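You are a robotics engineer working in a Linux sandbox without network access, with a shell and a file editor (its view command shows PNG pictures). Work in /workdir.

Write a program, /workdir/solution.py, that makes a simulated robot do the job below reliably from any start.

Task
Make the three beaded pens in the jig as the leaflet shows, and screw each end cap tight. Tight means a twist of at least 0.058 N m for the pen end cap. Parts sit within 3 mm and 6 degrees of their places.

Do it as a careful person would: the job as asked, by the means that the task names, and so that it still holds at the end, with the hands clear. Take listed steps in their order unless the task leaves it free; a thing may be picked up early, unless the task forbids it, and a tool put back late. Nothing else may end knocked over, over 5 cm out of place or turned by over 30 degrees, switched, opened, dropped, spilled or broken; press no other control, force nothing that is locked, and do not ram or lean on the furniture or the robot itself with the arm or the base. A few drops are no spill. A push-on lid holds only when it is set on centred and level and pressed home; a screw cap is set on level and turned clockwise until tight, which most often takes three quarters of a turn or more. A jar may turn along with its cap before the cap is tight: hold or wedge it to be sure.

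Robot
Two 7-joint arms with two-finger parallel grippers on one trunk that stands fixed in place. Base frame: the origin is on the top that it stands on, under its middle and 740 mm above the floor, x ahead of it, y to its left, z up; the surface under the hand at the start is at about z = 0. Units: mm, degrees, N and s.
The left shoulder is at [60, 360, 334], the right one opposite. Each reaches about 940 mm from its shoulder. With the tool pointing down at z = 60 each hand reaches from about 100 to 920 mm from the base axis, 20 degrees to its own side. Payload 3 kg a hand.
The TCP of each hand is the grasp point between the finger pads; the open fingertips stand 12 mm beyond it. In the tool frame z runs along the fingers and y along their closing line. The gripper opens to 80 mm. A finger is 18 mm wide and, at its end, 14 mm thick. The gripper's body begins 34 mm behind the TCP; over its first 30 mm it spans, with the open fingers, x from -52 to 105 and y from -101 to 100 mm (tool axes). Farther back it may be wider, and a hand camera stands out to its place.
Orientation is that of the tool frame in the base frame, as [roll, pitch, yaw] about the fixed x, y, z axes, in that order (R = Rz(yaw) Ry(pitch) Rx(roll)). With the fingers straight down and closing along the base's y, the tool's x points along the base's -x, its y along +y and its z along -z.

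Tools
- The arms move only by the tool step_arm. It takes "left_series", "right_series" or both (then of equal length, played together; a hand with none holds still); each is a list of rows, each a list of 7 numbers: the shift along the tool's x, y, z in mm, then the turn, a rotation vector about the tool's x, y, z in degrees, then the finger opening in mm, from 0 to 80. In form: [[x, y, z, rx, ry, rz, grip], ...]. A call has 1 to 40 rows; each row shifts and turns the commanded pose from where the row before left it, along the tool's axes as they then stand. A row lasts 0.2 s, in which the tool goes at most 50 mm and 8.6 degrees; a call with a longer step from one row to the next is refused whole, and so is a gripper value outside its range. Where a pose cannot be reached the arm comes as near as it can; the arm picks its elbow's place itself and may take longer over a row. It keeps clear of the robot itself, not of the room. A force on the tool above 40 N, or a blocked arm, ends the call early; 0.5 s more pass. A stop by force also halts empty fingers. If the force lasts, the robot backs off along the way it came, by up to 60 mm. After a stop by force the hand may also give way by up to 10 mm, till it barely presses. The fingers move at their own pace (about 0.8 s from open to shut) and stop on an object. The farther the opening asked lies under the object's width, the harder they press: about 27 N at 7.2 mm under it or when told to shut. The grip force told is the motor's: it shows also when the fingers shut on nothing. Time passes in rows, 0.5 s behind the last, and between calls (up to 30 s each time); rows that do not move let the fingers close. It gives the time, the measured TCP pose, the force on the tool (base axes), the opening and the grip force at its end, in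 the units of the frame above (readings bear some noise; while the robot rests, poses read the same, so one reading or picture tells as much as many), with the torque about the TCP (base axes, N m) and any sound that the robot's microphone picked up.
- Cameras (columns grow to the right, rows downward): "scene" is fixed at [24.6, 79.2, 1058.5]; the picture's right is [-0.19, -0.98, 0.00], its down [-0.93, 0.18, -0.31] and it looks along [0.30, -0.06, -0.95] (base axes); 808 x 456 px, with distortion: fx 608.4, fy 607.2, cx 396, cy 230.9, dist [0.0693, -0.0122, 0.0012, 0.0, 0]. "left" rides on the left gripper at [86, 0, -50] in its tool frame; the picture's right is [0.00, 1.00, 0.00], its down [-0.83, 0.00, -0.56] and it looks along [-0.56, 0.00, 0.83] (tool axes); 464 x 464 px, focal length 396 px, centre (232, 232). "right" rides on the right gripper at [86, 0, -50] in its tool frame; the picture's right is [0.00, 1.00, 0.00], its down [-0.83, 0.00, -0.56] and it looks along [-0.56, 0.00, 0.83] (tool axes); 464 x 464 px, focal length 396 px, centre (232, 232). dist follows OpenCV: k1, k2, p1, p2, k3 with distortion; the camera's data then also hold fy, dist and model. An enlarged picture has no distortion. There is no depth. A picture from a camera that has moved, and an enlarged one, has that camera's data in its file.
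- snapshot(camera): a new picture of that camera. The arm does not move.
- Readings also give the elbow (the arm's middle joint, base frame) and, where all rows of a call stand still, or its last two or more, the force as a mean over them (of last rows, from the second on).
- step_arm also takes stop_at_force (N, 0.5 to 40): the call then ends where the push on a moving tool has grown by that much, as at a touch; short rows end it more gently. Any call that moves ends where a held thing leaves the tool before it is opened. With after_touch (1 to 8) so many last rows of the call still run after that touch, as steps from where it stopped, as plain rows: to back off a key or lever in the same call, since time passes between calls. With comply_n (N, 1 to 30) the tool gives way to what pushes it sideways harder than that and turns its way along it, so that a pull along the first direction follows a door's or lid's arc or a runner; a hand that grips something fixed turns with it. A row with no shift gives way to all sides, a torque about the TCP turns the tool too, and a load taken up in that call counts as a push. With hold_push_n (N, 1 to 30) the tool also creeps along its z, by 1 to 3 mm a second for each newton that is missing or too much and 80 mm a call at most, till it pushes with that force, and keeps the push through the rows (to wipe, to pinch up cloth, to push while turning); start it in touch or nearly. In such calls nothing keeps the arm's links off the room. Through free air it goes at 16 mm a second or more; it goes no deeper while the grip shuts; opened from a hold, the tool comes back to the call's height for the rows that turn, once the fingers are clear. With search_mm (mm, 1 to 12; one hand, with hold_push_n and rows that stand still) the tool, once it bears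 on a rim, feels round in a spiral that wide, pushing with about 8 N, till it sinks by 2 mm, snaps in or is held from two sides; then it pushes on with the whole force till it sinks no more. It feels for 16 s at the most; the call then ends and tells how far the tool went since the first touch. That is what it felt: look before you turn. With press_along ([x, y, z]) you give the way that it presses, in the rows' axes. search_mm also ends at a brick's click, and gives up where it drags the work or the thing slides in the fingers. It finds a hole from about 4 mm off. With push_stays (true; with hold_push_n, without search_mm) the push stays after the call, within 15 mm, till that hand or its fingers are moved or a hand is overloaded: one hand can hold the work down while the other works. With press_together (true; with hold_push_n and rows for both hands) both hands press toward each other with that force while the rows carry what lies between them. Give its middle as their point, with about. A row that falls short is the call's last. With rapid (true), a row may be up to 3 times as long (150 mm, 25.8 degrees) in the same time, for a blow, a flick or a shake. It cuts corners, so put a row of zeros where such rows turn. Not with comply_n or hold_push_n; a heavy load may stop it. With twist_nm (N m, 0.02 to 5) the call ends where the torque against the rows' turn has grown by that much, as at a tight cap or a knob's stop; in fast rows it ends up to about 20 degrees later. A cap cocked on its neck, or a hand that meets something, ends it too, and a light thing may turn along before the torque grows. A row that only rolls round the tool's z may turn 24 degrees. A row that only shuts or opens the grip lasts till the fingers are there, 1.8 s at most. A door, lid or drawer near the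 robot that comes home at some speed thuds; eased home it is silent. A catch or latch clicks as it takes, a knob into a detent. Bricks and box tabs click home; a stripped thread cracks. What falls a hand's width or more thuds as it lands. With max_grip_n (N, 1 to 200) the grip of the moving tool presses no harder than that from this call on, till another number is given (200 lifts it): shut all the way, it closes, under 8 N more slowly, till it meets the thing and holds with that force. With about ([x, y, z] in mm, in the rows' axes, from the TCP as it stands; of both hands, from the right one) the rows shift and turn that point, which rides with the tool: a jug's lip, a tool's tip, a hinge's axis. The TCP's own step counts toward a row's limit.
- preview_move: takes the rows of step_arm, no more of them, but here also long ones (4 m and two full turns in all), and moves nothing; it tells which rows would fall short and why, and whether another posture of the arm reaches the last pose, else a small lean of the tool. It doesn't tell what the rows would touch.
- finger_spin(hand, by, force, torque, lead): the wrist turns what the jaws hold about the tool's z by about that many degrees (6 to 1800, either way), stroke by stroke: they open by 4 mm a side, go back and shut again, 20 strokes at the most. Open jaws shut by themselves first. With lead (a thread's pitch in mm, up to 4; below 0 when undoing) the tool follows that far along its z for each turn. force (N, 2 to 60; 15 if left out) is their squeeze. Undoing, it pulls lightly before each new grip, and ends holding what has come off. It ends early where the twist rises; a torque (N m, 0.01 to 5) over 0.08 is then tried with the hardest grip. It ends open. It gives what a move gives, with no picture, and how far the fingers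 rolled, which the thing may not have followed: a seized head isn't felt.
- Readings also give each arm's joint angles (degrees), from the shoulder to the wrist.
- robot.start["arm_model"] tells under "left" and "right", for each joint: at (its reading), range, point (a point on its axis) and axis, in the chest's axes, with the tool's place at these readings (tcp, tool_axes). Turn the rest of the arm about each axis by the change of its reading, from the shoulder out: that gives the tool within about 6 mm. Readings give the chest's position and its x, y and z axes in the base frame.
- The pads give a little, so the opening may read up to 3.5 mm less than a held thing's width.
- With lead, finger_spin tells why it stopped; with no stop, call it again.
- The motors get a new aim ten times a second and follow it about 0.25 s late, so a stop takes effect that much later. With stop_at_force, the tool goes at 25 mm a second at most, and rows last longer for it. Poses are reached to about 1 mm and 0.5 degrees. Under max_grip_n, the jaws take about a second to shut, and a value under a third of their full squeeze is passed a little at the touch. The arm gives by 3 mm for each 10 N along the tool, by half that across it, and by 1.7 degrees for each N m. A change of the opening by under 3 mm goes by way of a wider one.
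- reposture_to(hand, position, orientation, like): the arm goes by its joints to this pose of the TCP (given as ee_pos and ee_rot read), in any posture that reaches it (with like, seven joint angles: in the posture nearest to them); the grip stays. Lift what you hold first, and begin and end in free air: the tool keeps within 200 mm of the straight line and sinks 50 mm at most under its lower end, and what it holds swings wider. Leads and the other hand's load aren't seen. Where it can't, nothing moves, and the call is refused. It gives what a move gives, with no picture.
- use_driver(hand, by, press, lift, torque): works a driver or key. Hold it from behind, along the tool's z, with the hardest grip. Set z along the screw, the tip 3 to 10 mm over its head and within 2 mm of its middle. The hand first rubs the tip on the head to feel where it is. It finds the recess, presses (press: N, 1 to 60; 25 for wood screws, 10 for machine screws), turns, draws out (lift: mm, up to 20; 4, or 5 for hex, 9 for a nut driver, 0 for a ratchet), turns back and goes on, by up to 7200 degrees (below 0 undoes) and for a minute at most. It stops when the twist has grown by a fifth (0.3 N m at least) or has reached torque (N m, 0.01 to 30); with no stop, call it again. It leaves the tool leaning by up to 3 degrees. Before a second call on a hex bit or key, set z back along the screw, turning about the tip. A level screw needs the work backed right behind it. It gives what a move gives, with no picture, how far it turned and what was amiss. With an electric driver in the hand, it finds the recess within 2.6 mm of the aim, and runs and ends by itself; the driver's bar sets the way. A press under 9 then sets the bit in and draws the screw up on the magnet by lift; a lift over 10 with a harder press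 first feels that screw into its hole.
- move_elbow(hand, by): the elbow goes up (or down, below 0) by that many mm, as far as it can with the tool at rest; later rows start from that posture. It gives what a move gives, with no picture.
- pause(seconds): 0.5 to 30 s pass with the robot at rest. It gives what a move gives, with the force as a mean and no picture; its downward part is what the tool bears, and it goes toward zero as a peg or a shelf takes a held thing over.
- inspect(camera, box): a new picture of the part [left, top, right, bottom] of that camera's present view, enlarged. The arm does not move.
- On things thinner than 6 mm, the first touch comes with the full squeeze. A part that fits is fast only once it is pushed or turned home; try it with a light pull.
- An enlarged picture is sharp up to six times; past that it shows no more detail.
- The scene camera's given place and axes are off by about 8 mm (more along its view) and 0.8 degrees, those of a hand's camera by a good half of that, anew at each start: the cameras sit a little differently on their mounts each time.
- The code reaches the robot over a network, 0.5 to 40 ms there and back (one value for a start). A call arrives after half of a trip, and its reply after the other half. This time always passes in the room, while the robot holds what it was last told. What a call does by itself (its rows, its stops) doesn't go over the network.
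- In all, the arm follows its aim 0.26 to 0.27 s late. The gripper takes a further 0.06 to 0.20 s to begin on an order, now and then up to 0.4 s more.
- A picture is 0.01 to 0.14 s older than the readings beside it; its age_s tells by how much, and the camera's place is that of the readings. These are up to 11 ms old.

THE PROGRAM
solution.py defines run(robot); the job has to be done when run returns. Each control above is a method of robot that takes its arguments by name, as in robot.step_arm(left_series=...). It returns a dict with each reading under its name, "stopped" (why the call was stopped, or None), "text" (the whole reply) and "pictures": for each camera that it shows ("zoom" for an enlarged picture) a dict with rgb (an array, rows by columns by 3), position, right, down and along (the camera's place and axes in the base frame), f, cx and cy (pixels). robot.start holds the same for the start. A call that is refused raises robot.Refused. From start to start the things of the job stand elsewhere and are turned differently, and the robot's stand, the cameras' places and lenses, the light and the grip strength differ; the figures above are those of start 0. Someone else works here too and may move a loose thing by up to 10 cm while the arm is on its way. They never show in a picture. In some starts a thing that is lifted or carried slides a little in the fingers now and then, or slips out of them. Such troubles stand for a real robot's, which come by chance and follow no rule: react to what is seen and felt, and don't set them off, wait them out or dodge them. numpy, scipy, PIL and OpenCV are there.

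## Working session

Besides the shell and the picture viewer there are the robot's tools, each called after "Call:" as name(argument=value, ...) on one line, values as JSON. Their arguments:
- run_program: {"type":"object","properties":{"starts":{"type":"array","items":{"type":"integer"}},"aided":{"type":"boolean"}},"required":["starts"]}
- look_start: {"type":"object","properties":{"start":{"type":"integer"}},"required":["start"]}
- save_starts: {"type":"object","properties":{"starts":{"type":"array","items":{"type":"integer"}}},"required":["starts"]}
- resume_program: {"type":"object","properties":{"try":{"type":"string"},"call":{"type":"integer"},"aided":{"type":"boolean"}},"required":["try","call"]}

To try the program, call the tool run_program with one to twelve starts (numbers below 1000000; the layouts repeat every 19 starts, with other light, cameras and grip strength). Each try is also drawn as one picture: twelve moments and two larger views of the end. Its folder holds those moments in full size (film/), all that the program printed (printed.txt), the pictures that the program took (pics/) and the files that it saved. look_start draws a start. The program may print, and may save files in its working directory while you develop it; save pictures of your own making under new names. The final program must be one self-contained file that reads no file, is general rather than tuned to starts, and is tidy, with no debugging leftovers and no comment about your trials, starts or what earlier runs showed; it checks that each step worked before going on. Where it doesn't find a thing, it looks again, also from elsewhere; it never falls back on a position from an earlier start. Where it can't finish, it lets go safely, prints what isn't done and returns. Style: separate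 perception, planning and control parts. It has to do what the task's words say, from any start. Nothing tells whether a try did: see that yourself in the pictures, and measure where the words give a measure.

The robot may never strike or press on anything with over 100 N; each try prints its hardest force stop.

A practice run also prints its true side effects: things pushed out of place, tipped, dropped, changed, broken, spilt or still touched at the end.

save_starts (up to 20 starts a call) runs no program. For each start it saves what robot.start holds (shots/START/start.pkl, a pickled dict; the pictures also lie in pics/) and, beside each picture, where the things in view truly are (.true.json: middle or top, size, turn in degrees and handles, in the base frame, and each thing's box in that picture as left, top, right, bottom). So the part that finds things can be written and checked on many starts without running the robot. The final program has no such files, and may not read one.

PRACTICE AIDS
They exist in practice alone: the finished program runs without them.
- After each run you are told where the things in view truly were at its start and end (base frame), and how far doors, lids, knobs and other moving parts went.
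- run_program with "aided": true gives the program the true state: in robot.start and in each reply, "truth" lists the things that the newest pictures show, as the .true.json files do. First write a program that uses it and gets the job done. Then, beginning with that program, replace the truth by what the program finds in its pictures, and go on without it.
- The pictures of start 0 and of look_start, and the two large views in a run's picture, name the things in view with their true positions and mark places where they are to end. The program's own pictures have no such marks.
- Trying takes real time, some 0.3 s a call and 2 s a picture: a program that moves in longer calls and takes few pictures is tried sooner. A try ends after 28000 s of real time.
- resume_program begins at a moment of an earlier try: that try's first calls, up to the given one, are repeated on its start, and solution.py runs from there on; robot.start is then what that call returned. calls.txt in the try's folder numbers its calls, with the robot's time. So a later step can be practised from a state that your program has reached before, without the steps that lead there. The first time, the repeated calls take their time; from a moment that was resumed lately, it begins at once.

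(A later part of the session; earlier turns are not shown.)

Call:
run_program(starts=[138,125,128,144,145,146,147,148,149,150], aided=true)

```text
start 138: the program ran to its end; ended at 1849 s after 1296 calls; force stops 0; side effects: none; picture: runs/036_start138/film.png
truly, at the start (base frame, mm): pen beading jig middle [335.0, 10.0, 24.0], turned -90.0 degrees; pink pen barrel middle [380.0, -225.0, 77.0], turned -90.0 degrees; round green bead middle [248.0, -27.0, 7.0], turned 118.0 degrees; daisy bead middle [238.0, 286.0, 19.0], turned -65.0 degrees; round pink bead middle [182.0, -54.0, 7.0], turned -166.0 degrees; teal pen barrel middle [380.0, -285.0, 77.0], turned -90.0 degrees; round orange bead middle [206.0, 38.0, 7.0], turned 170.0 degrees; wooden barrel bead middle [214.0, 209.0, 11.0], turned -97.0 degrees; round blue bead middle [413.0, 91.0, 7.0], turned 40.0 degrees; black pen barrel middle [380.0, -165.0, 77.0], turned -90.0 degrees; round red bead middle [266.0, 194.0, 15.0], turned 92.0 degrees; gold lantern bead middle [312.0, 185.0, 19.0], turned 146.0 degrees; round purple bead middle [195.0, 116.0, 7.0], turned -87.0 degrees; pen end cap middle [255.0, 10.0, 8.0], turned 58.0 degrees; pen end cap middle [353.0, -365.0, 8.0], turned 111.0 degrees; pen end cap middle [491.0, -317.0, 8.0], turned -68.0 degrees
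truly, at the end (base frame, mm): pen beading jig middle [335.0, 10.0, 24.0], turned -90.0 degrees; pink pen barrel middle [343.0, 70.0, 81.0], turned -148.0 degrees; round green bead middle [342.0, 70.0, 99.0], turned 45.0 degrees; daisy bead middle [343.0, 69.0, 118.0], turned -90.0 degrees; round pink bead middle [343.0, 69.0, 136.0], turned -107.0 degrees; teal pen barrel middle [343.0, 10.0, 81.0], turned 30.0 degrees; round orange bead middle [344.0, 10.0, 99.0], turned 112.0 degrees; wooden barrel bead middle [344.0, 10.0, 118.0], turned -144.0 degrees; round blue bead middle [344.0, 10.0, 136.0], turned -19.0 degrees; black pen barrel middle [343.0, -50.0, 81.0], turned 30.0 degrees; round red bead middle [343.0, -50.0, 99.0], turned 54.0 degrees; gold lantern bead middle [343.0, -50.0, 118.0], turned 88.0 degrees; round purple bead middle [343.0, -50.0, 136.0], turned -132.0 degrees; pen end cap middle [343.0, -50.0, 151.0], turned 99.0 degrees; pen end cap middle [344.0, 10.0, 151.0], turned 154.0 degrees; pen end cap middle [343.0, 69.0, 151.0], turned -24.0 degrees

start 125: the program ran to its end; ended at 1876 s after 1335 calls; force stops 0; side effects: none; picture: runs/036_start125/film.png
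truly, at the start (base frame, mm): pen beading jig middle [335.0, -40.0, 24.0], turned -90.0 degrees; pink pen barrel middle [380.0, -275.0, 77.0], turned -90.0 degrees; round green bead middle [237.0, 82.0, 7.0], turned 14.0 degrees; daisy bead middle [219.0, 300.0, 11.0], turned -165.0 degrees; round pink bead middle [279.0, 368.0, 7.0], turned -37.0 degrees; teal pen barrel middle [380.0, -335.0, 77.0], turned -90.0 degrees; round orange bead middle [193.0, 240.0, 7.0], turned 79.0 degrees; wooden barrel bead middle [421.0, 146.0, 19.0], turned 61.0 degrees; round blue bead middle [218.0, 151.0, 7.0], turned -159.0 degrees; black pen barrel middle [380.0, -215.0, 77.0], turned -90.0 degrees; round red bead middle [203.0, 24.0, 7.0], turned 159.0 degrees; gold lantern bead middle [181.0, 202.0, 11.0], turned 115.0 degrees; round purple bead middle [361.0, 103.0, 15.0], turned -143.0 degrees; pen end cap middle [243.0, -35.0, 8.0], turned 100.0 degrees; pen end cap middle [311.0, -302.0, 16.0], turned -155.0 degrees; pen end cap middle [507.0, -470.0, 8.0], turned 146.0 degrees
truly, at the end (base frame, mm): pen beading jig middle [335.0, -40.0, 24.0], turned -90.0 degrees; round green bead middle [341.0, 20.0, 99.0], turned 78.0 degrees; wooden barrel bead middle [343.0, -40.0, 118.0], turned 110.0 degrees; black pen barrel middle [342.0, -101.0, 81.0], turned -30.0 degrees; round red bead middle [342.0, -102.0, 99.0], turned 101.0 degrees; gold lantern bead middle [342.0, -102.0, 118.0], turned 46.0 degrees; round purple bead middle [341.0, -103.0, 136.0], turned 156.0 degrees; pen end cap middle [341.0, -103.0, 151.0], turned -111.0 degrees; pen barrel board middle [335.0, -275.0, 19.0], turned -90.0 degrees; beaded pen leaflet middle [572.0, -25.0, 133.0], turned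 -88.0 degrees; round black bead middle [275.0, 187.0, 20.0], turned -90.0 degrees; bead peg board middle [335.0, 215.0, 13.0], turned -90.0 degrees; round yellow bead middle [395.0, 299.0, 20.0], turned -90.0 degrees

start 128: the program ran to its end; ended at 1932 s after 1266 calls; force stops 0; side effects: none; picture: runs/036_start128/film.png
truly, at the start (base frame, mm): pen beading jig middle [307.0, -77.0, 24.0], turned -174.0 degrees; pink pen barrel middle [380.0, -275.0, 77.0], turned -90.0 degrees; round green bead middle [491.0, 202.0, 7.0], turned 54.0 degrees; daisy bead middle [296.0, 354.0, 11.0], turned -63.0 degrees; round pink bead middle [210.0, 35.0, 7.0], turned 169.0 degrees; teal pen barrel middle [380.0, -335.0, 77.0], turned -90.0 degrees; round orange bead middle [311.0, 263.0, 15.0], turned 77.0 degrees; wooden barrel bead middle [251.0, 30.0, 11.0], turned 131.0 degrees; round blue bead middle [207.0, 344.0, 7.0], turned 115.0 degrees; black pen barrel middle [380.0, -215.0, 77.0], turned -90.0 degrees; round red bead middle [337.0, 30.0, 8.0], turned -33.0 degrees; gold lantern bead middle [382.0, 356.0, 11.0], turned -27.0 degrees; round purple bead middle [220.0, 234.0, 7.0], turned -136.0 degrees; pen end cap middle [193.0, -162.0, 8.0], turned 77.0 degrees; pen end cap middle [318.0, -316.0, 16.0], turned -64.0 degrees; pen end cap middle [308.0, -412.0, 8.0], turned -172.0 degrees
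truly, at the end (base frame, mm): pen beading jig middle [243.0, -61.0, 24.0], turned -177.0 degrees; pink pen barrel middle [303.0, -66.0, 81.0], turned 3.0 degrees; round green bead middle [303.0, -66.0, 99.0], turned -5.0 degrees; daisy bead middle [303.0, -67.0, 118.0], turned 2.0 degrees; round pink bead middle [303.0, -67.0, 136.0], turned 109.0 degrees; teal pen barrel middle [244.0, -69.0, 81.0], turned 4.0 degrees; wooden barrel bead middle [243.0, -68.0, 118.0], turned 71.0 degrees; round blue bead middle [243.0, -68.0, 136.0], turned 118.0 degrees; black pen barrel middle [183.0, -73.0, 81.0], turned -177.0 degrees; round red bead middle [184.0, -74.0, 99.0], turned -37.0 degrees; gold lantern bead middle [183.0, -73.0, 118.0], turned -87.0 degrees; round purple bead middle [183.0, -74.0, 136.0], turned -112.0 degrees; pen end cap middle [303.0, -66.0, 151.0], turned -8.0 degrees; pen end cap middle [243.0, -69.0, 151.0], turned -19.0 degrees; pen end cap middle [183.0, -74.0, 151.0], turned -85.0 degrees

start 144: the program ran to its end; ended at 1928 s after 1418 calls; force stops 0; side effects: none; picture: runs/036_start144/film.png
truly, at the start (base frame, mm): pen beading jig middle [335.0, -40.0, 24.0], turned -90.0 degrees; pink pen barrel middle [380.0, -275.0, 77.0], turned -90.0 degrees; round green bead middle [237.0, 82.0, 7.0], turned 14.0 degrees; daisy bead middle [219.0, 300.0, 11.0], turned -165.0 degrees; round pink bead middle [279.0, 368.0, 7.0], turned -37.0 degrees; teal pen barrel middle [380.0, -335.0, 77.0], turned -90.0 degrees; round orange bead middle [193.0, 240.0, 7.0], turned 79.0 degrees; wooden barrel bead middle [421.0, 146.0, 19.0], turned 61.0 degrees; round blue bead middle [218.0, 151.0, 7.0], turned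 -159.0 degrees; black pen barrel middle [380.0, -215.0, 77.0], turned -90.0 degrees; round red bead middle [203.0, 24.0, 7.0], turned 159.0 degrees; gold lantern bead middle [181.0, 202.0, 11.0], turned 115.0 degrees; round purple bead middle [361.0, 103.0, 15.0], turned -143.0 degrees; pen end cap middle [507.0, -470.0, 8.0], turned 146.0 degrees; beaded pen leaflet middle [572.0, -25.0, 133.0], turned -88.0 degrees; pen barrel board middle [335.0, -275.0, 19.0], turned -90.0 degrees
truly, at the end (base frame, mm): pen beading jig middle [335.0, -40.0, 24.0], turned -90.0 degrees; pink pen barrel middle [343.0, 20.0, 81.0], turned -150.0 degrees; round green bead middle [344.0, 20.0, 99.0], turned 74.0 degrees; daisy bead middle [343.0, 20.0, 118.0], turned -92.0 degrees; teal pen barrel middle [343.0, -40.0, 81.0], turned 30.0 degrees; wooden barrel bead middle [344.0, -39.0, 118.0], turned 110.0 degrees; black pen barrel middle [343.0, -100.0, 81.0], turned -27.0 degrees; round red bead middle [343.0, -101.0, 99.0], turned 95.0 degrees; gold lantern bead middle [344.0, -100.0, 118.0], turned 42.0 degrees; round purple bead middle [344.0, -100.0, 136.0], turned 154.0 degrees; pen end cap middle [344.0, -100.0, 151.0], turned 12.0 degrees; pen end cap middle [343.0, -39.0, 151.0], turned -115.0 degrees; pen end cap middle [343.0, 20.0, 151.0], turned -174.0 degrees

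start 145: the program ran to its end; ended at 1833 s after 1301 calls; force stops 0; side effects: none; picture: runs/036_start145/film.png
truly, at the start (base frame, mm): pen beading jig middle [241.0, 42.0, 24.0], turned 1.0 degrees; pink pen barrel middle [380.0, -225.0, 77.0], turned -90.0 degrees; round green bead middle [332.0, 134.0, 7.0], turned -21.0 degrees; daisy bead middle [451.0, 319.0, 11.0], turned 35.0 degrees; round pink bead middle [249.0, 204.0, 15.0], turned -49.0 degrees; teal pen barrel middle [380.0, -285.0, 77.0], turned -90.0 degrees; round orange bead middle [367.0, 245.0, 15.0], turned 163.0 degrees; wooden barrel bead middle [261.0, 287.0, 19.0], turned -97.0 degrees; round blue bead middle [306.0, 376.0, 15.0], turned -22.0 degrees; black pen barrel middle [380.0, -165.0, 77.0], turned -90.0 degrees; round red bead middle [383.0, 67.0, 7.0], turned -76.0 degrees; gold lantern bead middle [390.0, 109.0, 11.0], turned -87.0 degrees; round purple bead middle [261.0, 402.0, 7.0], turned -161.0 degrees; pen end cap middle [364.0, -42.0, 8.0], turned 85.0 degrees; pen end cap middle [247.0, -217.0, 16.0], turned 104.0 degrees; pen end cap middle [145.0, -183.0, 8.0], turned -73.0 degrees
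truly, at the end (base frame, mm): pen beading jig middle [241.0, 42.0, 24.0], turned 1.0 degrees; pink pen barrel middle [181.0, 50.0, 81.0], turned 0.0 degrees; round green bead middle [181.0, 51.0, 99.0], turned 25.0 degrees; daisy bead middle [181.0, 51.0, 118.0], turned -3.0 degrees; round pink bead middle [181.0, 51.0, 136.0], turned -7.0 degrees; teal pen barrel middle [241.0, 50.0, 81.0], turned -1.0 degrees; round orange bead middle [241.0, 51.0, 99.0], turned 107.0 degrees; wooden barrel bead middle [241.0, 50.0, 118.0], turned -156.0 degrees; round blue bead middle [241.0, 51.0, 136.0], turned -80.0 degrees; black pen barrel middle [301.0, 51.0, 81.0], turned -180.0 degrees; round red bead middle [302.0, 50.0, 99.0], turned -16.0 degrees; gold lantern bead middle [301.0, 51.0, 118.0], turned -44.0 degrees; round purple bead middle [301.0, 51.0, 136.0], turned 61.0 degrees; pen end cap middle [181.0, 50.0, 151.0], turned 35.0 degrees; pen end cap middle [241.0, 51.0, 151.0], turned 149.0 degrees; pen end cap middle [301.0, 50.0, 151.0], turned -45.0 degrees

start 146: the program ran to its end; ended at 1995 s after 1411 calls; force stops 0; side effects: pen end1 is still touched; picture: runs/036_start146/film.png
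truly, at the start (base frame, mm): pen beading jig middle [335.0, -90.0, 24.0], turned -90.0 degrees; pink pen barrel middle [380.0, -325.0, 77.0], turned -90.0 degrees; round green bead middle [315.0, 326.0, 7.0], turned -66.0 degrees; daisy bead middle [253.0, -17.0, 11.0], turned 14.0 degrees; round pink bead middle [453.0, 233.0, 8.0], turned 136.0 degrees; teal pen barrel middle [380.0, -385.0, 77.0], turned -90.0 degrees; round orange bead middle [201.0, 307.0, 7.0], turned 85.0 degrees; wooden barrel bead middle [376.0, 196.0, 19.0], turned -141.0 degrees; round blue bead middle [401.0, 100.0, 15.0], turned 107.0 degrees; black pen barrel middle [380.0, -265.0, 77.0], turned -90.0 degrees; round red bead middle [205.0, 87.0, 7.0], turned 98.0 degrees; gold lantern bead middle [382.0, 305.0, 11.0], turned 9.0 degrees; round purple bead middle [330.0, 195.0, 21.0], turned -110.0 degrees; pen end cap middle [176.0, -164.0, 8.0], turned -38.0 degrees; pen end cap middle [126.0, -254.0, 8.0], turned -171.0 degrees; pen end cap middle [323.0, -397.0, 16.0], turned 39.0 degrees
truly, at the end (base frame, mm): pen beading jig middle [335.0, -90.0, 24.0], turned -90.0 degrees; daisy bead middle [343.0, -29.0, 118.0], turned 92.0 degrees; round pink bead middle [343.0, -29.0, 136.0], turned 98.0 degrees; wooden barrel bead middle [344.0, -90.0, 118.0], turned 161.0 degrees; round blue bead middle [344.0, -90.0, 136.0], turned -172.0 degrees; black pen barrel middle [343.0, -150.0, 81.0], turned -30.0 degrees; round red bead middle [343.0, -151.0, 99.0], turned 39.0 degrees; gold lantern bead middle [344.0, -150.0, 118.0], turned -45.0 degrees; round purple bead middle [344.0, -150.0, 136.0], turned 178.0 degrees; pen end cap middle [343.0, -150.0, 151.0], turned -89.0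 degrees; beaded pen leaflet middle [555.0, -108.0, 133.0], turned -90.0 degrees; pen barrel board middle [335.0, -325.0, 19.0], turned -90.0 degrees; round black bead middle [276.0, 137.0, 20.0], turned -87.0 degrees; bead peg board middle [334.0, 169.0, 13.0], turned -87.0 degrees; round yellow bead middle [390.0, 256.0, 20.0], turned -87.0 degrees

start 147: the program ran to its end; ended at 2080 s after 1391 calls; force stops 0; side effects: none; picture: runs/036_start147/film.png
truly, at the start (base frame, mm): pen beading jig middle [307.0, -77.0, 24.0], turned -174.0 degrees; pink pen barrel middle [380.0, -275.0, 77.0], turned -90.0 degrees; round green bead middle [491.0, 202.0, 7.0], turned 54.0 degrees; daisy bead middle [296.0, 354.0, 11.0], turned -63.0 degrees; round pink bead middle [210.0, 35.0, 7.0], turned 169.0 degrees; teal pen barrel middle [380.0, -335.0, 77.0], turned -90.0 degrees; round orange bead middle [311.0, 263.0, 15.0], turned 77.0 degrees; wooden barrel bead middle [251.0, 30.0, 11.0], turned 131.0 degrees; round blue bead middle [207.0, 344.0, 7.0], turned 115.0 degrees; black pen barrel middle [380.0, -215.0, 77.0], turned -90.0 degrees; round red bead middle [337.0, 30.0, 8.0], turned -33.0 degrees; gold lantern bead middle [382.0, 356.0, 11.0], turned -27.0 degrees; round purple bead middle [220.0, 234.0, 7.0], turned -136.0 degrees; pen end cap middle [193.0, -162.0, 8.0], turned 77.0 degrees; pen end cap middle [318.0, -316.0, 16.0], turned -64.0 degrees; pen end cap middle [308.0, -412.0, 8.0], turned -172.0 degrees
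truly, at the end (base frame, mm): pen beading jig middle [307.0, -77.0, 24.0], turned -175.0 degrees; round green bead middle [367.0, -80.0, 99.0], turned -4.0 degrees; round pink bead middle [366.0, -80.0, 136.0], turned -133.0 degrees; wooden barrel bead middle [307.0, -85.0, 118.0], turned 71.0 degrees; black pen barrel middle [248.0, -90.0, 81.0], turned 6.0 degrees; round red bead middle [247.0, -89.0, 99.0], turned 52.0 degrees; gold lantern bead middle [247.0, -88.0, 118.0], turned -85.0 degrees; round purple bead middle [247.0, -88.0, 136.0], turned 166.0 degrees; pen end cap middle [247.0, -88.0, 151.0], turned -100.0 degrees; pen barrel board middle [335.0, -275.0, 19.0], turned -90.0 degrees; beaded pen leaflet middle [573.0, -53.0, 133.0], turned -84.0 degrees; bead peg board middle [335.0, 215.0, 13.0], turned -90.0 degrees

start 148: the program ran to its end; ended at 1882 s after 1296 calls; force stops 0; side effects: none; picture: runs/036_start148/film.png
truly, at the start (base frame, mm): pen beading jig middle [335.0, 60.0, 24.0], turned -90.0 degrees; pink pen barrel middle [380.0, -175.0, 77.0], turned -90.0 degrees; round green bead middle [282.0, 320.0, 15.0], turned -104.0 degrees; daisy bead middle [346.0, 225.0, 19.0], turned -99.0 degrees; round pink bead middle [334.0, 182.0, 7.0], turned -13.0 degrees; teal pen barrel middle [380.0, -235.0, 77.0], turned -90.0 degrees; round orange bead middle [244.0, 343.0, 15.0], turned -45.0 degrees; wooden barrel bead middle [446.0, 427.0, 11.0], turned -46.0 degrees; round blue bead middle [207.0, 469.0, 7.0], turned 84.0 degrees; black pen barrel middle [380.0, -115.0, 77.0], turned -90.0 degrees; round red bead middle [377.0, 471.0, 7.0], turned -141.0 degrees; gold lantern bead middle [415.0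, 105.0, 11.0], turned -115.0 degrees; round purple bead middle [252.0, 90.0, 7.0], turned -19.0 degrees; pen end cap middle [176.0, -50.0, 8.0], turned 18.0 degrees; pen end cap middle [211.0, -237.0, 8.0], turned -104.0 degrees; pen end cap middle [157.0, -256.0, 8.0], turned 10.0 degrees
truly, at the end (base frame, mm): pen beading jig middle [335.0, 60.0, 24.0], turned -90.0 degrees; pink pen barrel middle [343.0, 120.0, 81.0], turned 31.0 degrees; round green bead middle [343.0, 120.0, 99.0], turned -165.0 degrees; daisy bead middle [342.0, 120.0, 118.0], turned -91.0 degrees; round pink bead middle [343.0, 120.0, 136.0], turned 45.0 degrees; teal pen barrel middle [343.0, 60.0, 81.0], turned -30.0 degrees; round orange bead middle [344.0, 60.0, 99.0], turned -105.0 degrees; wooden barrel bead middle [344.0, 60.0, 118.0], turned -107.0 degrees; round blue bead middle [344.0, 60.0, 136.0], turned -9.0 degrees; black pen barrel middle [343.0, 0.0, 81.0], turned 30.0 degrees; round red bead middle [343.0, 1.0, 99.0], turned 156.0 degrees; gold lantern bead middle [342.0, 0.0, 118.0], turned -46.0 degrees; round purple bead middle [343.0, 0.0, 136.0], turned 38.0 degrees; pen end cap middle [343.0, 120.0, 151.0], turned -51.0 degrees; pen end cap middle [344.0, 60.0, 151.0], turned -66.0 degrees; pen end cap middle [343.0, 0.0, 151.0], turned 79.0 degrees

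start 149: the program ran to its end; ended at 1941 s after 1352 calls; force stops 1, the hardest at 40 N; side effects: none; picture: runs/036_start149/film.png
truly, at the start (base frame, mm): pen beading jig middle [335.0, -140.0, 24.0], turned -90.0 degrees; pink pen barrel middle [380.0, -375.0, 77.0], turned -90.0 degrees; round green bead middle [184.0, -110.0, 7.0], turned 154.0 degrees; daisy bead middle [206.0, 210.0, 11.0], turned -73.0 degrees; round pink bead middle [383.0, 19.0, 15.0], turned -172.0 degrees; teal pen barrel middle [380.0, -435.0, 77.0], turned -90.0 degrees; round orange bead middle [199.0, 50.0, 7.0], turned -75.0 degrees; wooden barrel bead middle [220.0, 6.0, 11.0], turned 31.0 degrees; round blue bead middle [241.0, 174.0, 15.0], turned -170.0 degrees; black pen barrel middle [380.0, -315.0, 77.0], turned -90.0 degrees; round red bead middle [224.0, -170.0, 7.0], turned -115.0 degrees; gold lantern bead middle [458.0, 175.0, 11.0], turned 70.0 degrees; round purple bead middle [362.0, 196.0, 15.0], turned 36.0 degrees; pen end cap middle [201.0, -298.0, 6.0], turned -89.0 degrees; pen end cap middle [278.0, -467.0, 16.0], turned -54.0 degrees; beaded pen leaflet middle [557.0, -143.0, 133.0], turned -90.0 degrees
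truly, at the end (base frame, mm): pen beading jig middle [335.0, -140.0, 24.0], turned -90.0 degrees; pink pen barrel middle [343.0, -80.0, 81.0], turned 28.0 degrees; round green bead middle [343.0, -79.0, 99.0], turned -140.0 degrees; daisy bead middle [343.0, -79.0, 118.0], turned -87.0 degrees; round pink bead middle [344.0, -79.0, 136.0], turned -108.0 degrees; teal pen barrel middle [343.0, -140.0, 81.0], turned 31.0 degrees; round orange bead middle [344.0, -141.0, 99.0], turned -136.0 degrees; wooden barrel bead middle [344.0, -141.0, 118.0], turned -35.0 degrees; round blue bead middle [344.0, -141.0, 136.0], turned 123.0 degrees; black pen barrel middle [343.0, -200.0, 81.0], turned -149.0 degrees; round red bead middle [343.0, -200.0, 99.0], turned -55.0 degrees; gold lantern bead middle [343.0, -200.0, 118.0], turned 0.0 degrees; round purple bead middle [343.0, -200.0, 136.0], turned -22.0 degrees; pen end cap middle [343.0, -200.0, 151.0], turned -8.0 degrees; pen end cap middle [343.0, -79.0, 151.0], turned 6.0 degrees; pen end cap middle [344.0, -140.0, 151.0], turned -35.0 degrees

start 150: the program ran to its end; ended at 1922 s after 1382 calls; force stops 0; side effects: none; picture: runs/036_start150/film.png
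truly, at the start (base frame, mm): pen beading jig middle [335.0, -90.0, 24.0], turned -90.0 degrees; pink pen barrel middle [380.0, -325.0, 77.0], turned -90.0 degrees; round green bead middle [192.0, -35.0, 7.0], turned -33.0 degrees; daisy bead middle [260.0, 303.0, 11.0], turned 172.0 degrees; round pink bead middle [413.0, 5.0, 8.0], turned -131.0 degrees; teal pen barrel middle [380.0, -385.0, 77.0], turned -90.0 degrees; round orange bead middle [462.0, 200.0, 8.0], turned -45.0 degrees; wooden barrel bead middle [368.0, 320.0, 11.0], turned 95.0 degrees; round blue bead middle [252.0, -68.0, 7.0], turned 151.0 degrees; black pen barrel middle [380.0, -265.0, 77.0], turned -90.0 degrees; round red bead middle [231.0, -11.0, 7.0], turned 133.0 degrees; gold lantern bead middle [300.0, 220.0, 19.0], turned 61.0 degrees; round purple bead middle [225.0, 143.0, 7.0], turned 114.0 degrees; pen end cap middle [330.0, -244.0, 16.0], turned -15.0 degrees; beaded pen leaflet middle [573.0, -62.0, 133.0], turned -92.0 degrees; round yellow bead middle [395.0, 249.0, 20.0], turned -90.0 degrees
truly, at the end (base frame, mm): pen beading jig middle [335.0, -90.0, 24.0], turned -90.0 degrees; pink pen barrel middle [343.0, -29.0, 81.0], turned 30.0 degrees; round green bead middle [344.0, -29.0, 99.0], turned -94.0 degrees; daisy bead middle [343.0, -29.0, 118.0], turned 94.0 degrees; round pink bead middle [343.0, -29.0, 136.0], turned 42.0 degrees; teal pen barrel middle [343.0, -89.0, 81.0], turned 30.0 degrees; round orange bead middle [344.0, -88.0, 99.0], turned 174.0 degrees; wooden barrel bead middle [344.0, -88.0, 118.0], turned 39.0 degrees; round blue bead middle [345.0, -88.0, 136.0], turned 95.0 degrees; black pen barrel middle [343.0, -150.0, 81.0], turned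 -32.0 degrees; round red bead middle [343.0, -151.0, 99.0], turned -166.0 degrees; gold lantern bead middle [344.0, -150.0, 118.0], turned 3.0 degrees; round purple bead middle [344.0, -150.0, 136.0], turned 55.0 degrees; pen end cap middle [343.0, -29.0, 151.0], turned 26.0 degrees; pen end cap middle [343.0, -150.0, 151.0], turned -140.0 degrees; pen end cap middle [344.0, -88.0, 151.0], turned -64.0 degrees
```

```bash
cd /workdir; for d in runs/036_start*; do echo "== $d: $(grep -v '^ *$' $d/printed.txt | cut -c1-200 | tr '\n' '|' | cut -c1-700) $(tail -1 $d/log.txt)"; done; for s in 138 125 128 144 145 146 147 148 149 150; do echo == $s; grep -E " askew -> " runs/036_start$s/log.txt | cut -c1-230 | sed -E 's/ (green|pink|red|blue|purple|orange|rple|reen|ange)? ?[a-z]* bead z(99|13[56])[^ ]* y[^ ]*//g'; done
```

```text
== runs/036_start125: ng, then)|  File "solution.py", line 1923, in go|    arm.move(*legs, opening=opening)|    ~~~~~~~~^^^^^^^^^^^^^^^^^^^^^^^^|  File "solution.py", line 1784, in move|    if not self.play(poses[1:] + [legs[-1][-1]], opening):|           ~~~~~~~~~^^^^^^^^^^^^^^^^^^^^^^^^^^^^^^^^^^^^^|  File "solution.py", line 1766, in play|    reply = self.call("step_arm", **{f"{self.name}_series": self.rows(part, self.opening)}, **options)|  File "solution.py", line 2596, in _call2|    if _time.time() - _D['t0'] > 4300: raise _Timeout()|                                       ^^^^^^^^^^^^^^^^|<run_path>._Timeout| 1076  1876 END real 4301 cpu 90
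== runs/036_start128: The three pens are made and their caps are tight.| 1014  1932 END real 4205 cpu 92
== runs/036_start138: The three pens are made and their caps are tight.| 1046  1849 END real 3951 cpu 93
== runs/036_start144: The three pens are made and their caps are tight.| 1167  1928 END real 4123 cpu 96
== runs/036_start145: green round bead: it is no longer where it was seen|The three pens are made and their caps are tight.| 1053  1833 END real 3850 cpu 101
== runs/036_start146: purple round bead: it sticks to its board|chrome end cap: the fingers met something|t(arm.p[2]), 0.2)|    ~~~~~~~~~~^^^^^^^^^^^^^^^^^^^^^^^^^^^^^^^^^^^^^^^^^^^^^^^^^^^^^^^^^^^^^^^^^^^^^^^^^^^^^^^^^^^^^^^^^^^^^^^^^^^^^^^^^|  File "solution.py", line 1803, in settle|    self.play([self.aim.shifted(0.8 * miss)] * 2)|    ~~~~~~~~~^^^^^^^^^^^^^^^^^^^^^^^^^^^^^^^^^^^^|  File "solution.py", line 1766, in play|    reply = self.call("step_arm", **{f"{self.name}_series": self.rows(part, self.opening)}, **options)|  File "solution.py", line 2596, in _call2|    if _time.time() - _D['t0'] > 4300: raise _Timeout()|                                       ^^^^^^^^^^^^^^^^|<run_path>._Timeout| 1139  1995 END real 4301 cpu 108
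== runs/036_start147: y", line 1897, in close_view|    return View(self.picture([*(middle - half), *(middle + half)]), self.camera, self.width)|                ~~~~~~~~~~~~^^^^^^^^^^^^^^^^^^^^^^^^^^^^^^^^^^^^^^|  File "solution.py", line 1869, in picture|    picture = self.call("inspect", camera=self.name, box=[int(side) for side in box])["pictures"]["zoom"]|              ~~~~~~~~~^^^^^^^^^^^^^^^^^^^^^^^^^^^^^^^^^^^^^^^^^^^^^^^^^^^^^^^^^^^^^^|  File "solution.py", line 2596, in _call2|    if _time.time() - _D['t0'] > 4300: raise _Timeout()|                                       ^^^^^^^^^^^^^^^^|<run_path>._Timeout| 1105  2080 END real 4317 cpu 106
== runs/036_start148: The three pens are made and their caps are tight.| 1043  1882 END real 4260 cpu 98
== runs/036_start149: ng, then)|  File "solution.py", line 1923, in go|    arm.move(*legs, opening=opening)|    ~~~~~~~~^^^^^^^^^^^^^^^^^^^^^^^^|  File "solution.py", line 1784, in move|    if not self.play(poses[1:] + [legs[-1][-1]], opening):|           ~~~~~~~~~^^^^^^^^^^^^^^^^^^^^^^^^^^^^^^^^^^^^^|  File "solution.py", line 1766, in play|    reply = self.call("step_arm", **{f"{self.name}_series": self.rows(part, self.opening)}, **options)|  File "solution.py", line 2596, in _call2|    if _time.time() - _D['t0'] > 4300: raise _Timeout()|                                       ^^^^^^^^^^^^^^^^|<run_path>._Timeout| 1074  1941 END real 4300 cpu 96
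== runs/036_start150: brown wooden bead: it is no longer where it was seen|The three pens are made and their caps are tight.| 1100  1922 END real 4311 cpu 120
== 138
 740  1207  askew -> -1.6 barrel -0.5 jig -90 pink barrel z81.0 y-150 daisy bead z118.0 y-91 end cap z151.0 y-26
 772  1263  askew -> 0.7 barrel 1.1 jig -90 pink barrel z81.0 y-148 daisy bead z118.0 y-90 end cap z151.0 y-24
 877  1536  askew -> -4.9 barrel -4.9 jig -90 teal barrel z81.0 y25 barrel bead z118.0 y-149 end cap z151.0 y149
 906  1570  askew -> -0.1 barrel -0.1 jig -90 teal barrel z81.0 y30 barrel bead z118.0 y-144 end cap z151.0 y154
1016  1804  askew -> -1.0 barrel 0.4 jig -90 lack barrel z81.0 y30 antern bead z118.0 y88 end cap z151.0 y99
1045  1842  askew -> -1.1 barrel 0.8 jig -90 lack barrel z81.0 y30 antern bead z118.0 y88 end cap z151.0 y99
== 125
 751  1200  askew -> -0.9 barrel -0.1 jig -90 pink barrel z81.0 y30 daisy bead z118.0 y-92 end cap z151.0 y20
 785  1251  askew -> 0.5 barrel 1.8 jig -90 pink barrel z81.0 y31 daisy bead z118.0 y-91 end cap z151.0 y21
 817  1301  askew -> 0.1 barrel 1.1 jig -90 pink barrel z81.0 y31 daisy bead z118.0 y-91 end cap z151.0 y21
 850  1353  askew -> 0.6 barrel 1.2 jig -90 pink barrel z81.0 y31 daisy bead z118.0 y-91 end cap z151.0 y21
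 948  1594  askew -> 0.4 barrel 0.4 jig -90 teal barrel z81.0 y30 barrel bead z118.0 y110 end cap z151.0 y-173
1076  1876  askew -> 0.6 barrel 0.1 jig -90 lack barrel z81.0 y-30 antern bead z118.0 y46 end cap z151.0 y-111
== 128
 787  1350  askew -> -1.1 barrel -0.3 jig -177 pink barrel z81.0 y3 daisy bead z118.0 y2 end cap z151.0 y-9
 909  1636  askew -> 0.7 barrel 0.7 jig -177 teal barrel z81.0 y4 barrel bead z118.0 y71 end cap z151.0 y-19
1012  1922  askew -> -0.1 barrel -0.4 jig -177 lack barrel z81.0 y-177 antern bead z118.0 y-87 end cap z151.0 y-85
== 144
 882  1330  askew -> -1.6 barrel -0.6 jig -90 pink barrel z81.0 y-150 daisy bead z118.0 y-92 end cap z151.0 y-174
 990  1578  askew -> 0.2 barrel 0.2 jig -90 teal barrel z81.0 y30 barrel bead z118.0 y110 end cap z151.0 y-115
1021  1628  askew -> 0.5 barrel 0.5 jig -90 teal barrel z81.0 y30 barrel bead z118.0 y110 end cap z151.0 y-115
1139  1885  askew -> -3.0 barrel 0.3 jig -90 lack barrel z81.0 y-30 antern bead z118.0 y39 end cap z151.0 y9
1166  1920  askew -> 0.3 barrel 4.2 jig -90 lack barrel z81.0 y-27 antern bead z118.0 y42 end cap z151.0 y12
== 145
 772  1293  askew -> -1.8 barrel 0.0 jig 1 pink barrel z81.0 y0 daisy bead z118.0 y-3 end cap z151.0 y35
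 885  1526  askew -> 1.5 barrel 1.5 jig 1 teal barrel z81.0 y1 barrel bead z118.0 y-155 end cap z151.0 y150
 914  1559  askew -> -1.9 barrel -1.9 jig 1 teal barrel z81.0 y-1 barrel bead z118.0 y-156 end cap z151.0 y149
1052  1825  askew -> -0.9 barrel -1.6 jig 1 lack barrel z81.0 y-180 antern bead z118.0 y-44 end cap z151.0 y-45
== 146
 861  1407  askew -> 2.9 barrel 0.9 jig -90 pink barrel z81.0 y30 daisy bead z118.0 y95 end cap z151.0 y9
 890  1455  askew -> -0.6 barrel -2.6 jig -90 pink barrel z81.0 y27 daisy bead z118.0 y91 end cap z151.0 y6
 990  1695  askew -> 0.5 barrel 0.5 jig -90 teal barrel z81.0 y30 barrel bead z118.0 y161 end cap z151.0 y85
== 147
 785  1376  askew -> -1.4 barrel -0.3 jig -175 pink barrel z81.0 y5 daisy bead z118.0 y3 end cap z151.0 y28
 814  1429  askew -> -0.5 barrel 1.6 jig -175 pink barrel z81.0 y6 daisy bead z118.0 y4 end cap z151.0 y28
 841  1465  askew -> -1.6 barrel -0.5 jig -175 pink barrel z81.0 y5 daisy bead z118.0 y3 end cap z151.0 y28
 875  1518  askew -> -0.2 barrel 1.3 jig -175 pink barrel z81.0 y7 daisy bead z118.0 y4 end cap z151.0 y29
 993  1796  askew -> 1.3 barrel 1.3 jig -175 teal barrel z81.0 y7 barrel bead z118.0 y71 end cap z151.0 y-21
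1102  2061  askew -> -0.1 barrel 0.8 jig -175 lack barrel z81.0 y6 antern bead z118.0 y-85 end cap z151.0 y-100
== 148
 741  1247  askew -> -0.3 barrel 0.7 jig -90 pink barrel z81.0 y31 daisy bead z118.0 y-91 end cap z151.0 y-51
 766  1280  askew -> -0.5 barrel 0.8 jig -90 pink barrel z81.0 y31 daisy bead z118.0 y-91 end cap z151.0 y-51
 874  1538  askew -> -0.3 barrel -0.3 jig -90 teal barrel z81.0 y-30 barrel bead z118.0 y-107 end cap z151.0 y-67
 903  1572  askew -> 0.7 barrel 0.7 jig -90 teal barrel z81.0 y-30 barrel bead z118.0 y-107 end cap z151.0 y-66
1042  1876  askew -> -0.9 barrel -0.2 jig -90 lack barrel z81.0 y30 antern bead z118.0 y-46 end cap z151.0 y79
== 149
 761  1266  askew -> 2.4 barrel 0.1 jig -90 pink barrel z81.0 y30 daisy bead z118.0 y-85 end cap z151.0 y8
 791  1316  askew -> -0.1 barrel -2.8 jig -90 pink barrel z81.0 y28 daisy bead z118.0 y-87 end cap z151.0 y6
 928  1626  askew -> 0.3 barrel 0.3 jig -90 teal barrel z81.0 y31 barrel bead z118.0 y-35 end cap z151.0 y-34
1074  1941  askew -> -0.1 barrel 0.3 jig -90 lack barrel z81.0 y-149 antern bead z118.0 y0 end cap z151.0 y-8
== 150
 799  1322  askew -> 1.3 barrel -0.1 jig -90 pink barrel z81.0 y30 daisy bead z118.0 y94 end cap z151.0 y26
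 912  1568  askew -> 0.2 barrel 0.2 jig -90 teal barrel z81.0 y30 barrel bead z118.0 y39 end cap z151.0 y-65
 941  1601  askew -> 0.3 barrel 0.3 jig -90 teal barrel z81.0 y30 barrel bead z118.0 y39 end cap z151.0 y-64
1070  1878  askew -> 2.1 barrel -0.2 jig -90 lack barrel z81.0 y-30 antern bead z118.0 y5 end cap z151.0 y-138
1099  1915  askew -> 0.2 barrel -2.2 jig -90 lack barrel z81.0 y-32 antern bead z118.0 y3 end cap z151.0 y-140
```

```bash
cd /workdir; grep -n -E "STOP.*(40|force on|blocked)|SETBACK" runs/036_start149/log.txt | grep -v "grown" | cut -c1-330
```

```text
58: 165   236   STOP right step_arm stopped in row 12 (right hand): the force on the tool changed by as much as was asked; the commanded pose now lies on the row's line, as far along as  {} [343.4 -78.8 125.1] F [0.0, -0.2, 0.9] q [  47    0   -3  157    0   24 -138]
71: 209   298   STOP right step_arm stopped in row 13 (right hand): the force on the tool changed by as much as was asked; the commanded pose now lies on the row's line, as far along as  {} [ 342.8 -138.6  124.2] F [-0.3, -0.8, 0.9] q [  40   -6   -2  164   -1   22 -127]
84: 249   356   STOP right step_arm stopped in row 13 (right hand): the force on the tool changed by as much as was asked; the commanded pose now lies on the row's line, as far along as  {} [ 342.4 -198.9  125. ] F [-0.4, -0.9, 0.3] q [  7 -12  27 170  14  22   4]
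91: 273   396   STOP left step_arm stopped in row 9 (left hand): the force on the tool changed by as much as was asked; the commanded pose now lies on the row's line, as far along as th {} [ 183.8 -109.8   13.4] F [-0.5, -0.4, 1.1] q [ 21  44  46 131 -66  33   0]
223: 683  1072   STOP left step_arm stopped in row 10 (left hand): the force on the tool changed by as much as was asked; the commanded pose now lies on the row's line, as far along as t {} [343.7 -80.1 160.5] F [-0.2, -1.1, 0.5] q [-23  42  76 135 -64  39  24]
265: 810  1357   STOP right step_arm stopped in row 9 (right hand): the force on the tool changed by as much as was asked; the commanded pose now lies on the row's line, as far along as t {} [ 277.6 -465.8   23.2] F [-0.6, 0.4, 1.4] q [-72  17  41 164 -45  34  13]
278: 859  1435   STOP right step_arm stopped in row 11 (right hand): the force on the tool changed by as much as was asked; the commanded pose now lies on the row's line, as far along as  {} [ 343.5 -140.2  159.6] F [0.3, -0.3, 0.0] q [-29 -38  77 159  56  47 -61]
315: 955  1684   STOP right step_arm stopped in row 12 (right hand): the force on the tool changed by as much as was asked; the commanded pose now lies on the row's line, as far along as  {} [207.4 -49.1  15.4] F [0.0, -0.1, -0.9] q [  34   21   28  155   66   16 -155]
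316: 956  1685   STOP right step_arm stopped in row 2 (right hand): the force on the tool passed its limit at 40 N (the readings are from after the stop); the commanded pose is now the me {} [207.4 -49.1  15.4] F [0.6, -0.3, -0.1] q [  34   21   28  155   66   16 -155]
327: 994  1736   STOP right step_arm stopped in row 10 (right hand): the force on the tool changed by as much as was asked; the commanded pose now lies on the row's line, as far along as  {} [ 343.3 -198.6  158.8] F [0.3, 0.1, 0.3] q [ -1 -22  37 168  25  32 -33]
```

```bash
cd /workdir; sed -i 's/> 4300: raise/> 9000: raise/' dev/hook.py; sed -n 303,322p runs/036_start149/log.txt | cut -c1-300; grep -n -E "^95[0-9] |^96[0-2] " runs/036_start149/calls.txt | head -3; for s in 125 147; do echo == $s; grep -E " centre -> | hold -> " runs/036_start$s/log.txt | cut -c1-210; done
```

```text
 928  1626   #159 measure_barrel 0.5s 2v barrel [ 343.1 -139.4   81.3] lean 0.4 yaw 0.4 sup 0.68 tip [ 343.  -139.8  150.3] <teal barrel err [0.1 0.6 0.3] yaw 31 tilt 0>
 928  1626  centre -> twist 9.5 lean 0.38 dir -102 [343, -140, 81]t0 [343, -141, 99]t0 [344, -141, 118]t0 [343, -141, 136]t0 [343, -141, 151]t0 jig -90 teal barrel z81.0 y31 orange bead z99.0 y-136 barrel bead z118.0 y-35 blue bead z136.0 y123 end cap z151.0 y-34
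 928  1626  skew -> None jig -90 teal barrel z81.0 y31 orange bead z99.0 y-136 barrel bead z118.0 y-35 blue bead z136.0 y123 end cap z151.0 y-34
 928  1626  askew -> 0.3 barrel 0.3 jig -90 teal barrel z81.0 y31 orange bead z99.0 y-136 barrel bead z118.0 y-35 blue bead z136.0 y123 end cap z151.0 y-34
 928  1626  true_up -> jig -90 teal barrel z81.0 y31 orange bead z99.0 y-136 barrel bead z118.0 y-35 blue bead z136.0 y123 end cap z151.0 y-34
 928  1626 fit ======== chrome end cap -> black  real 2931 cpu 85
 932  1637   #160 measure_part 0.8s 2v end cap [ 200.8 -297.     6.5] lean 90.1 yaw -90.2 sup 0.60 hsv [22.329999923706055, 0.12999999523162842, 0.6600000262260437] <end cap err [-0.2  1.   0.5] yaw -89 tilt 90>
 934  1642   #161 measure_part 1.2s 3v end cap [ 200.8 -297.     6.6] lean 90.7 yaw 104.1 sup 0.59 hsv [23.079999923706055, 0.17000000178813934, 0.5899999737739563] <end cap err [-0.2  1.   0.6] yaw -89 tilt 90>
 936  1654  approach -> right [ 202.3 -297.    16.5] yaw 1 tilt 45 cost 16.3 direct False at [-6.  -0.   8.1] q [-44  18  49 168 -10  46  18]
 942  1658   #162 measure_again 0.0s sup 0.78 moved [-0.2  0.1  0. ] tip [-0.2  0.1  0. ] <end cap err [-0.4  1.1  0.6] yaw -89 tilt 90>
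 952  1670   #163 measure_load 0.1s sup 0.69 at [-5.7 -0.1  8.7] axis [-71   0 -70] moved [ 0.  -0.1  0. ] <end cap err [ 0.1  0.8 -0.4] yaw -89 tilt 90>
 952  1670  pick -> width 12.4 of 12.7 F 22.7
 955  1684   STOP right step_arm stopped in row 12 (right hand): the force on the tool changed by as much as was asked; the commanded pose now lies on the row's line, as far along as  {} [207.4 -49.1  15.4] F [0.0, -0.1, -0.9] q [  34   21   28  155   66   16 -155]
 956  1685   STOP right step_arm stopped in row 2 (right hand): the force on the tool passed its limit at 40 N (the readings are from after the stop); the commanded pose is now the me {} [207.4 -49.1  15.4] F [0.6, -0.3, -0.1] q [  34   21   28  155   66   16 -155]
 957  1687  set_down -> [206.3 -49.4  54.2] yaw 150 tilt -24
 961  1694   #164 measure_part 1.3s 2v end cap [203.3 -46.9   7.5] lean 0.0 yaw -7.1 sup 0.75 hsv [28.059999465942383, 0.23000000417232513, 0.5400000214576721] <end cap err [-0.7  1.1 -0.5] yaw 68 tilt 0>
 962  1700  approach -> right [203.3 -46.9  14.3] yaw 105 tilt 0 cost 1.3 direct True at [0.  0.  6.8] q [ 34  15  20 160 -45   7  -7]
 968  1704   #165 measure_again 0.0s sup 0.63 moved [-0.   0.2  0. ] tip [-0.   0.2  0. ] <end cap err [-0.7  1.4 -0.4] yaw 68 tilt 0>
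 980  1717   #166 measure_load 0.1s sup 0.68 at [-0.2 -0.   6. ] axis [   0    0 -100] moved [ 0.  -0.   0.1] <end cap err [-0.8  1.6  0.2] yaw 69 tilt 0>
 980  1717  pick -> width 12.6 of 12.7 F 21.8
950:950 1251.5 s step_arm
951:951 1252.5 s step_arm
952:952 1253.4 s step_arm
== 125
 693  1029  hold -> [342.4  21.  159.3] yaw 24 tilt 0 F [0.3, 0.5, 0.7]
 727  1166  hold -> [342.2  20.8 158.1] yaw -25 tilt -0 F [-1.1, 0.1, 0.1]
 747  1193  centre -> twist 9.5 lean 2.19 dir -145 [341, 19, 81]t2 [340, 18, 99]t2 [340, 19, 118]t178 [339, 18, 136]t2 [339, 18, 151]t2 jig -90 pink barrel z81.0 y30 green bead z99.0 y77 daisy bead z118.0 y-92 
 768  1230  hold -> [339.2  17.5 158.7] yaw -55 tilt 0 F [0.3, -0.6, -0.7]
 781  1244  centre -> twist 0.9 lean 1.41 dir -164 [342, 20, 81]t1 [341, 19, 99]t1 [340, 20, 118]t179 [340, 20, 136]t1 [340, 19, 151]t1 jig -90 pink barrel z81.0 y31 green bead z99.0 y78 daisy bead z118.0 y-91 
 800  1280  hold -> [339.3  19.7 158.7] yaw -74 tilt -0 F [-0.2, -0.5, 0.4]
 813  1295  centre -> twist -0.5 lean 1.24 dir 177 [342, 20, 81]t1 [341, 20, 99]t1 [340, 20, 118]t179 [340, 20, 136]t1 [340, 20, 151]t1 jig -90 pink barrel z81.0 y31 green bead z99.0 y78 daisy bead z118.0 y-91 
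 834  1333  hold -> [340.3  21.  158.4] yaw -93 tilt 0 F [0.1, -0.5, -0.1]
 846  1347  centre -> twist -0.1 lean 0.15 dir 127 [343, 20, 81]t0 [343, 19, 99]t0 [343, 20, 118]t180 [343, 20, 136]t0 [343, 20, 151]t0 jig -90 pink barrel z81.0 y31 green bead z99.0 y78 daisy bead z118.0 y-91 
 900  1436  hold -> [342.7 -39.8 158.8] yaw 214 tilt 0 F [0.5, -0.3, 0.6]
 931  1573  hold -> [343.5 -41.1 158.2] yaw 164 tilt 0 F [-0.2, -0.1, -1.2]
 948  1594  centre -> twist 9.5 lean 0.26 dir -155 [343, -40, 81]t0 [343, -40, 99]t0 [342, -40, 118]t0 [343, -40, 136]t0 [343, -40, 151]t0 jig -90 teal barrel z81.0 y30 orange bead z99.0 y24 barrel bead z118.0 
1009  1701  hold -> [343.1 -99.1 158. ] yaw 17 tilt -0 F [0.6, -0.3, -0.3]
1048  1840  hold -> [342.7 -98.  158. ] yaw -34 tilt -0 F [-0.7, -0.6, 0.1]
1072  1870  centre -> twist 9.5 lean 1.78 dir -120 [342, -101, 81]t2 [342, -102, 99]t2 [342, -102, 118]t2 [341, -103, 136]t2 [341, -103, 151]t2 jig -90 lack barrel z81.0 y-30 red bead z99.0 y101 antern bead z11
== 147
 739  1225  hold -> [367.7 -78.1 159.1] yaw 20 tilt -0 F [-0.6, -0.7, -0.3]
 766  1351  hold -> [367.4 -78.5 158.6] yaw -30 tilt 0 F [-0.8, -0.9, -0.8]
 781  1371  centre -> twist 9.5 lean 2.07 dir 5 [369, -79, 81]t2 [369, -80, 99]t2 [370, -80, 118]t178 [370, -79, 136]t2 [372, -79, 151]t2 jig -175 pink barrel z81.0 y5 green bead z99.0 y-6 daisy bead z118.0 y3 
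 798  1408  hold -> [371.5 -78.2 158.8] yaw -85 tilt 0 F [0.1, 0.2, 0.7]
 810  1422  centre -> twist 1.4 lean 1.73 dir -165 [366, -80, 81]t2 [365, -80, 99]t2 [364, -80, 118]t178 [364, -80, 136]t2 [364, -80, 151]t2 jig -175 pink barrel z81.0 y6 green bead z99.0 y-5 daisy bead z118.0 
 824  1444  hold -> [364.1 -79.9 158.4] yaw -76 tilt -0 F [0.1, 0.1, -0.2]
 837  1459  centre -> twist 0.5 lean 2.09 dir 28 [369, -78, 81]t2 [369, -78, 99]t2 [369, -78, 118]t178 [370, -78, 136]t2 [371, -77, 151]t2 jig -175 pink barrel z81.0 y5 green bead z99.0 y-6 daisy bead z118.0 y3
 858  1497  hold -> [371.2 -76.6 159.1] yaw -62 tilt -0 F [0.0, -0.1, 0.3]
 871  1512  centre -> twist 1.6 lean 0.29 dir 20 [368, -79, 81]t0 [367, -80, 99]t0 [367, -80, 118]t180 [367, -79, 136]t0 [368, -79, 151]t0 jig -175 pink barrel z81.0 y7 green bead z99.0 y-4 daisy bead z118.0 y4
 934  1630  hold -> [307.4 -84.8 158.2] yaw 14 tilt -0 F [0.5, 0.3, 0.2]
 973  1770  hold -> [311.7 -86.  159. ] yaw -36 tilt -0 F [0.3, -0.7, -0.5]
 993  1796  centre -> twist 9.5 lean 0.27 dir 53 [308, -85, 81]t0 [309, -84, 99]t0 [308, -85, 118]t0 [307, -85, 136]t0 [308, -85, 151]t0 jig -175 teal barrel z81.0 y7 orange bead z99.0 y22 barrel bead z118.0 y7
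1048  1900  hold -> [247.7 -89.7 158.8] yaw 8 tilt -0 F [1.2, -0.5, 0.8]
1083  2036  hold -> [248.  -90.1 158.6] yaw -43 tilt 0 F [0.3, 0.0, 0.6]
1098  2055  centre -> twist 9.5 lean 1.24 dir 125 [248, -90, 81]t1 [247, -89, 99]t1 [247, -88, 118]t1 [247, -88, 136]t1 [247, -88, 151]t1 jig -175 lack barrel z81.0 y6 red bead z99.0 y52 antern bead z118.0 y-85
```

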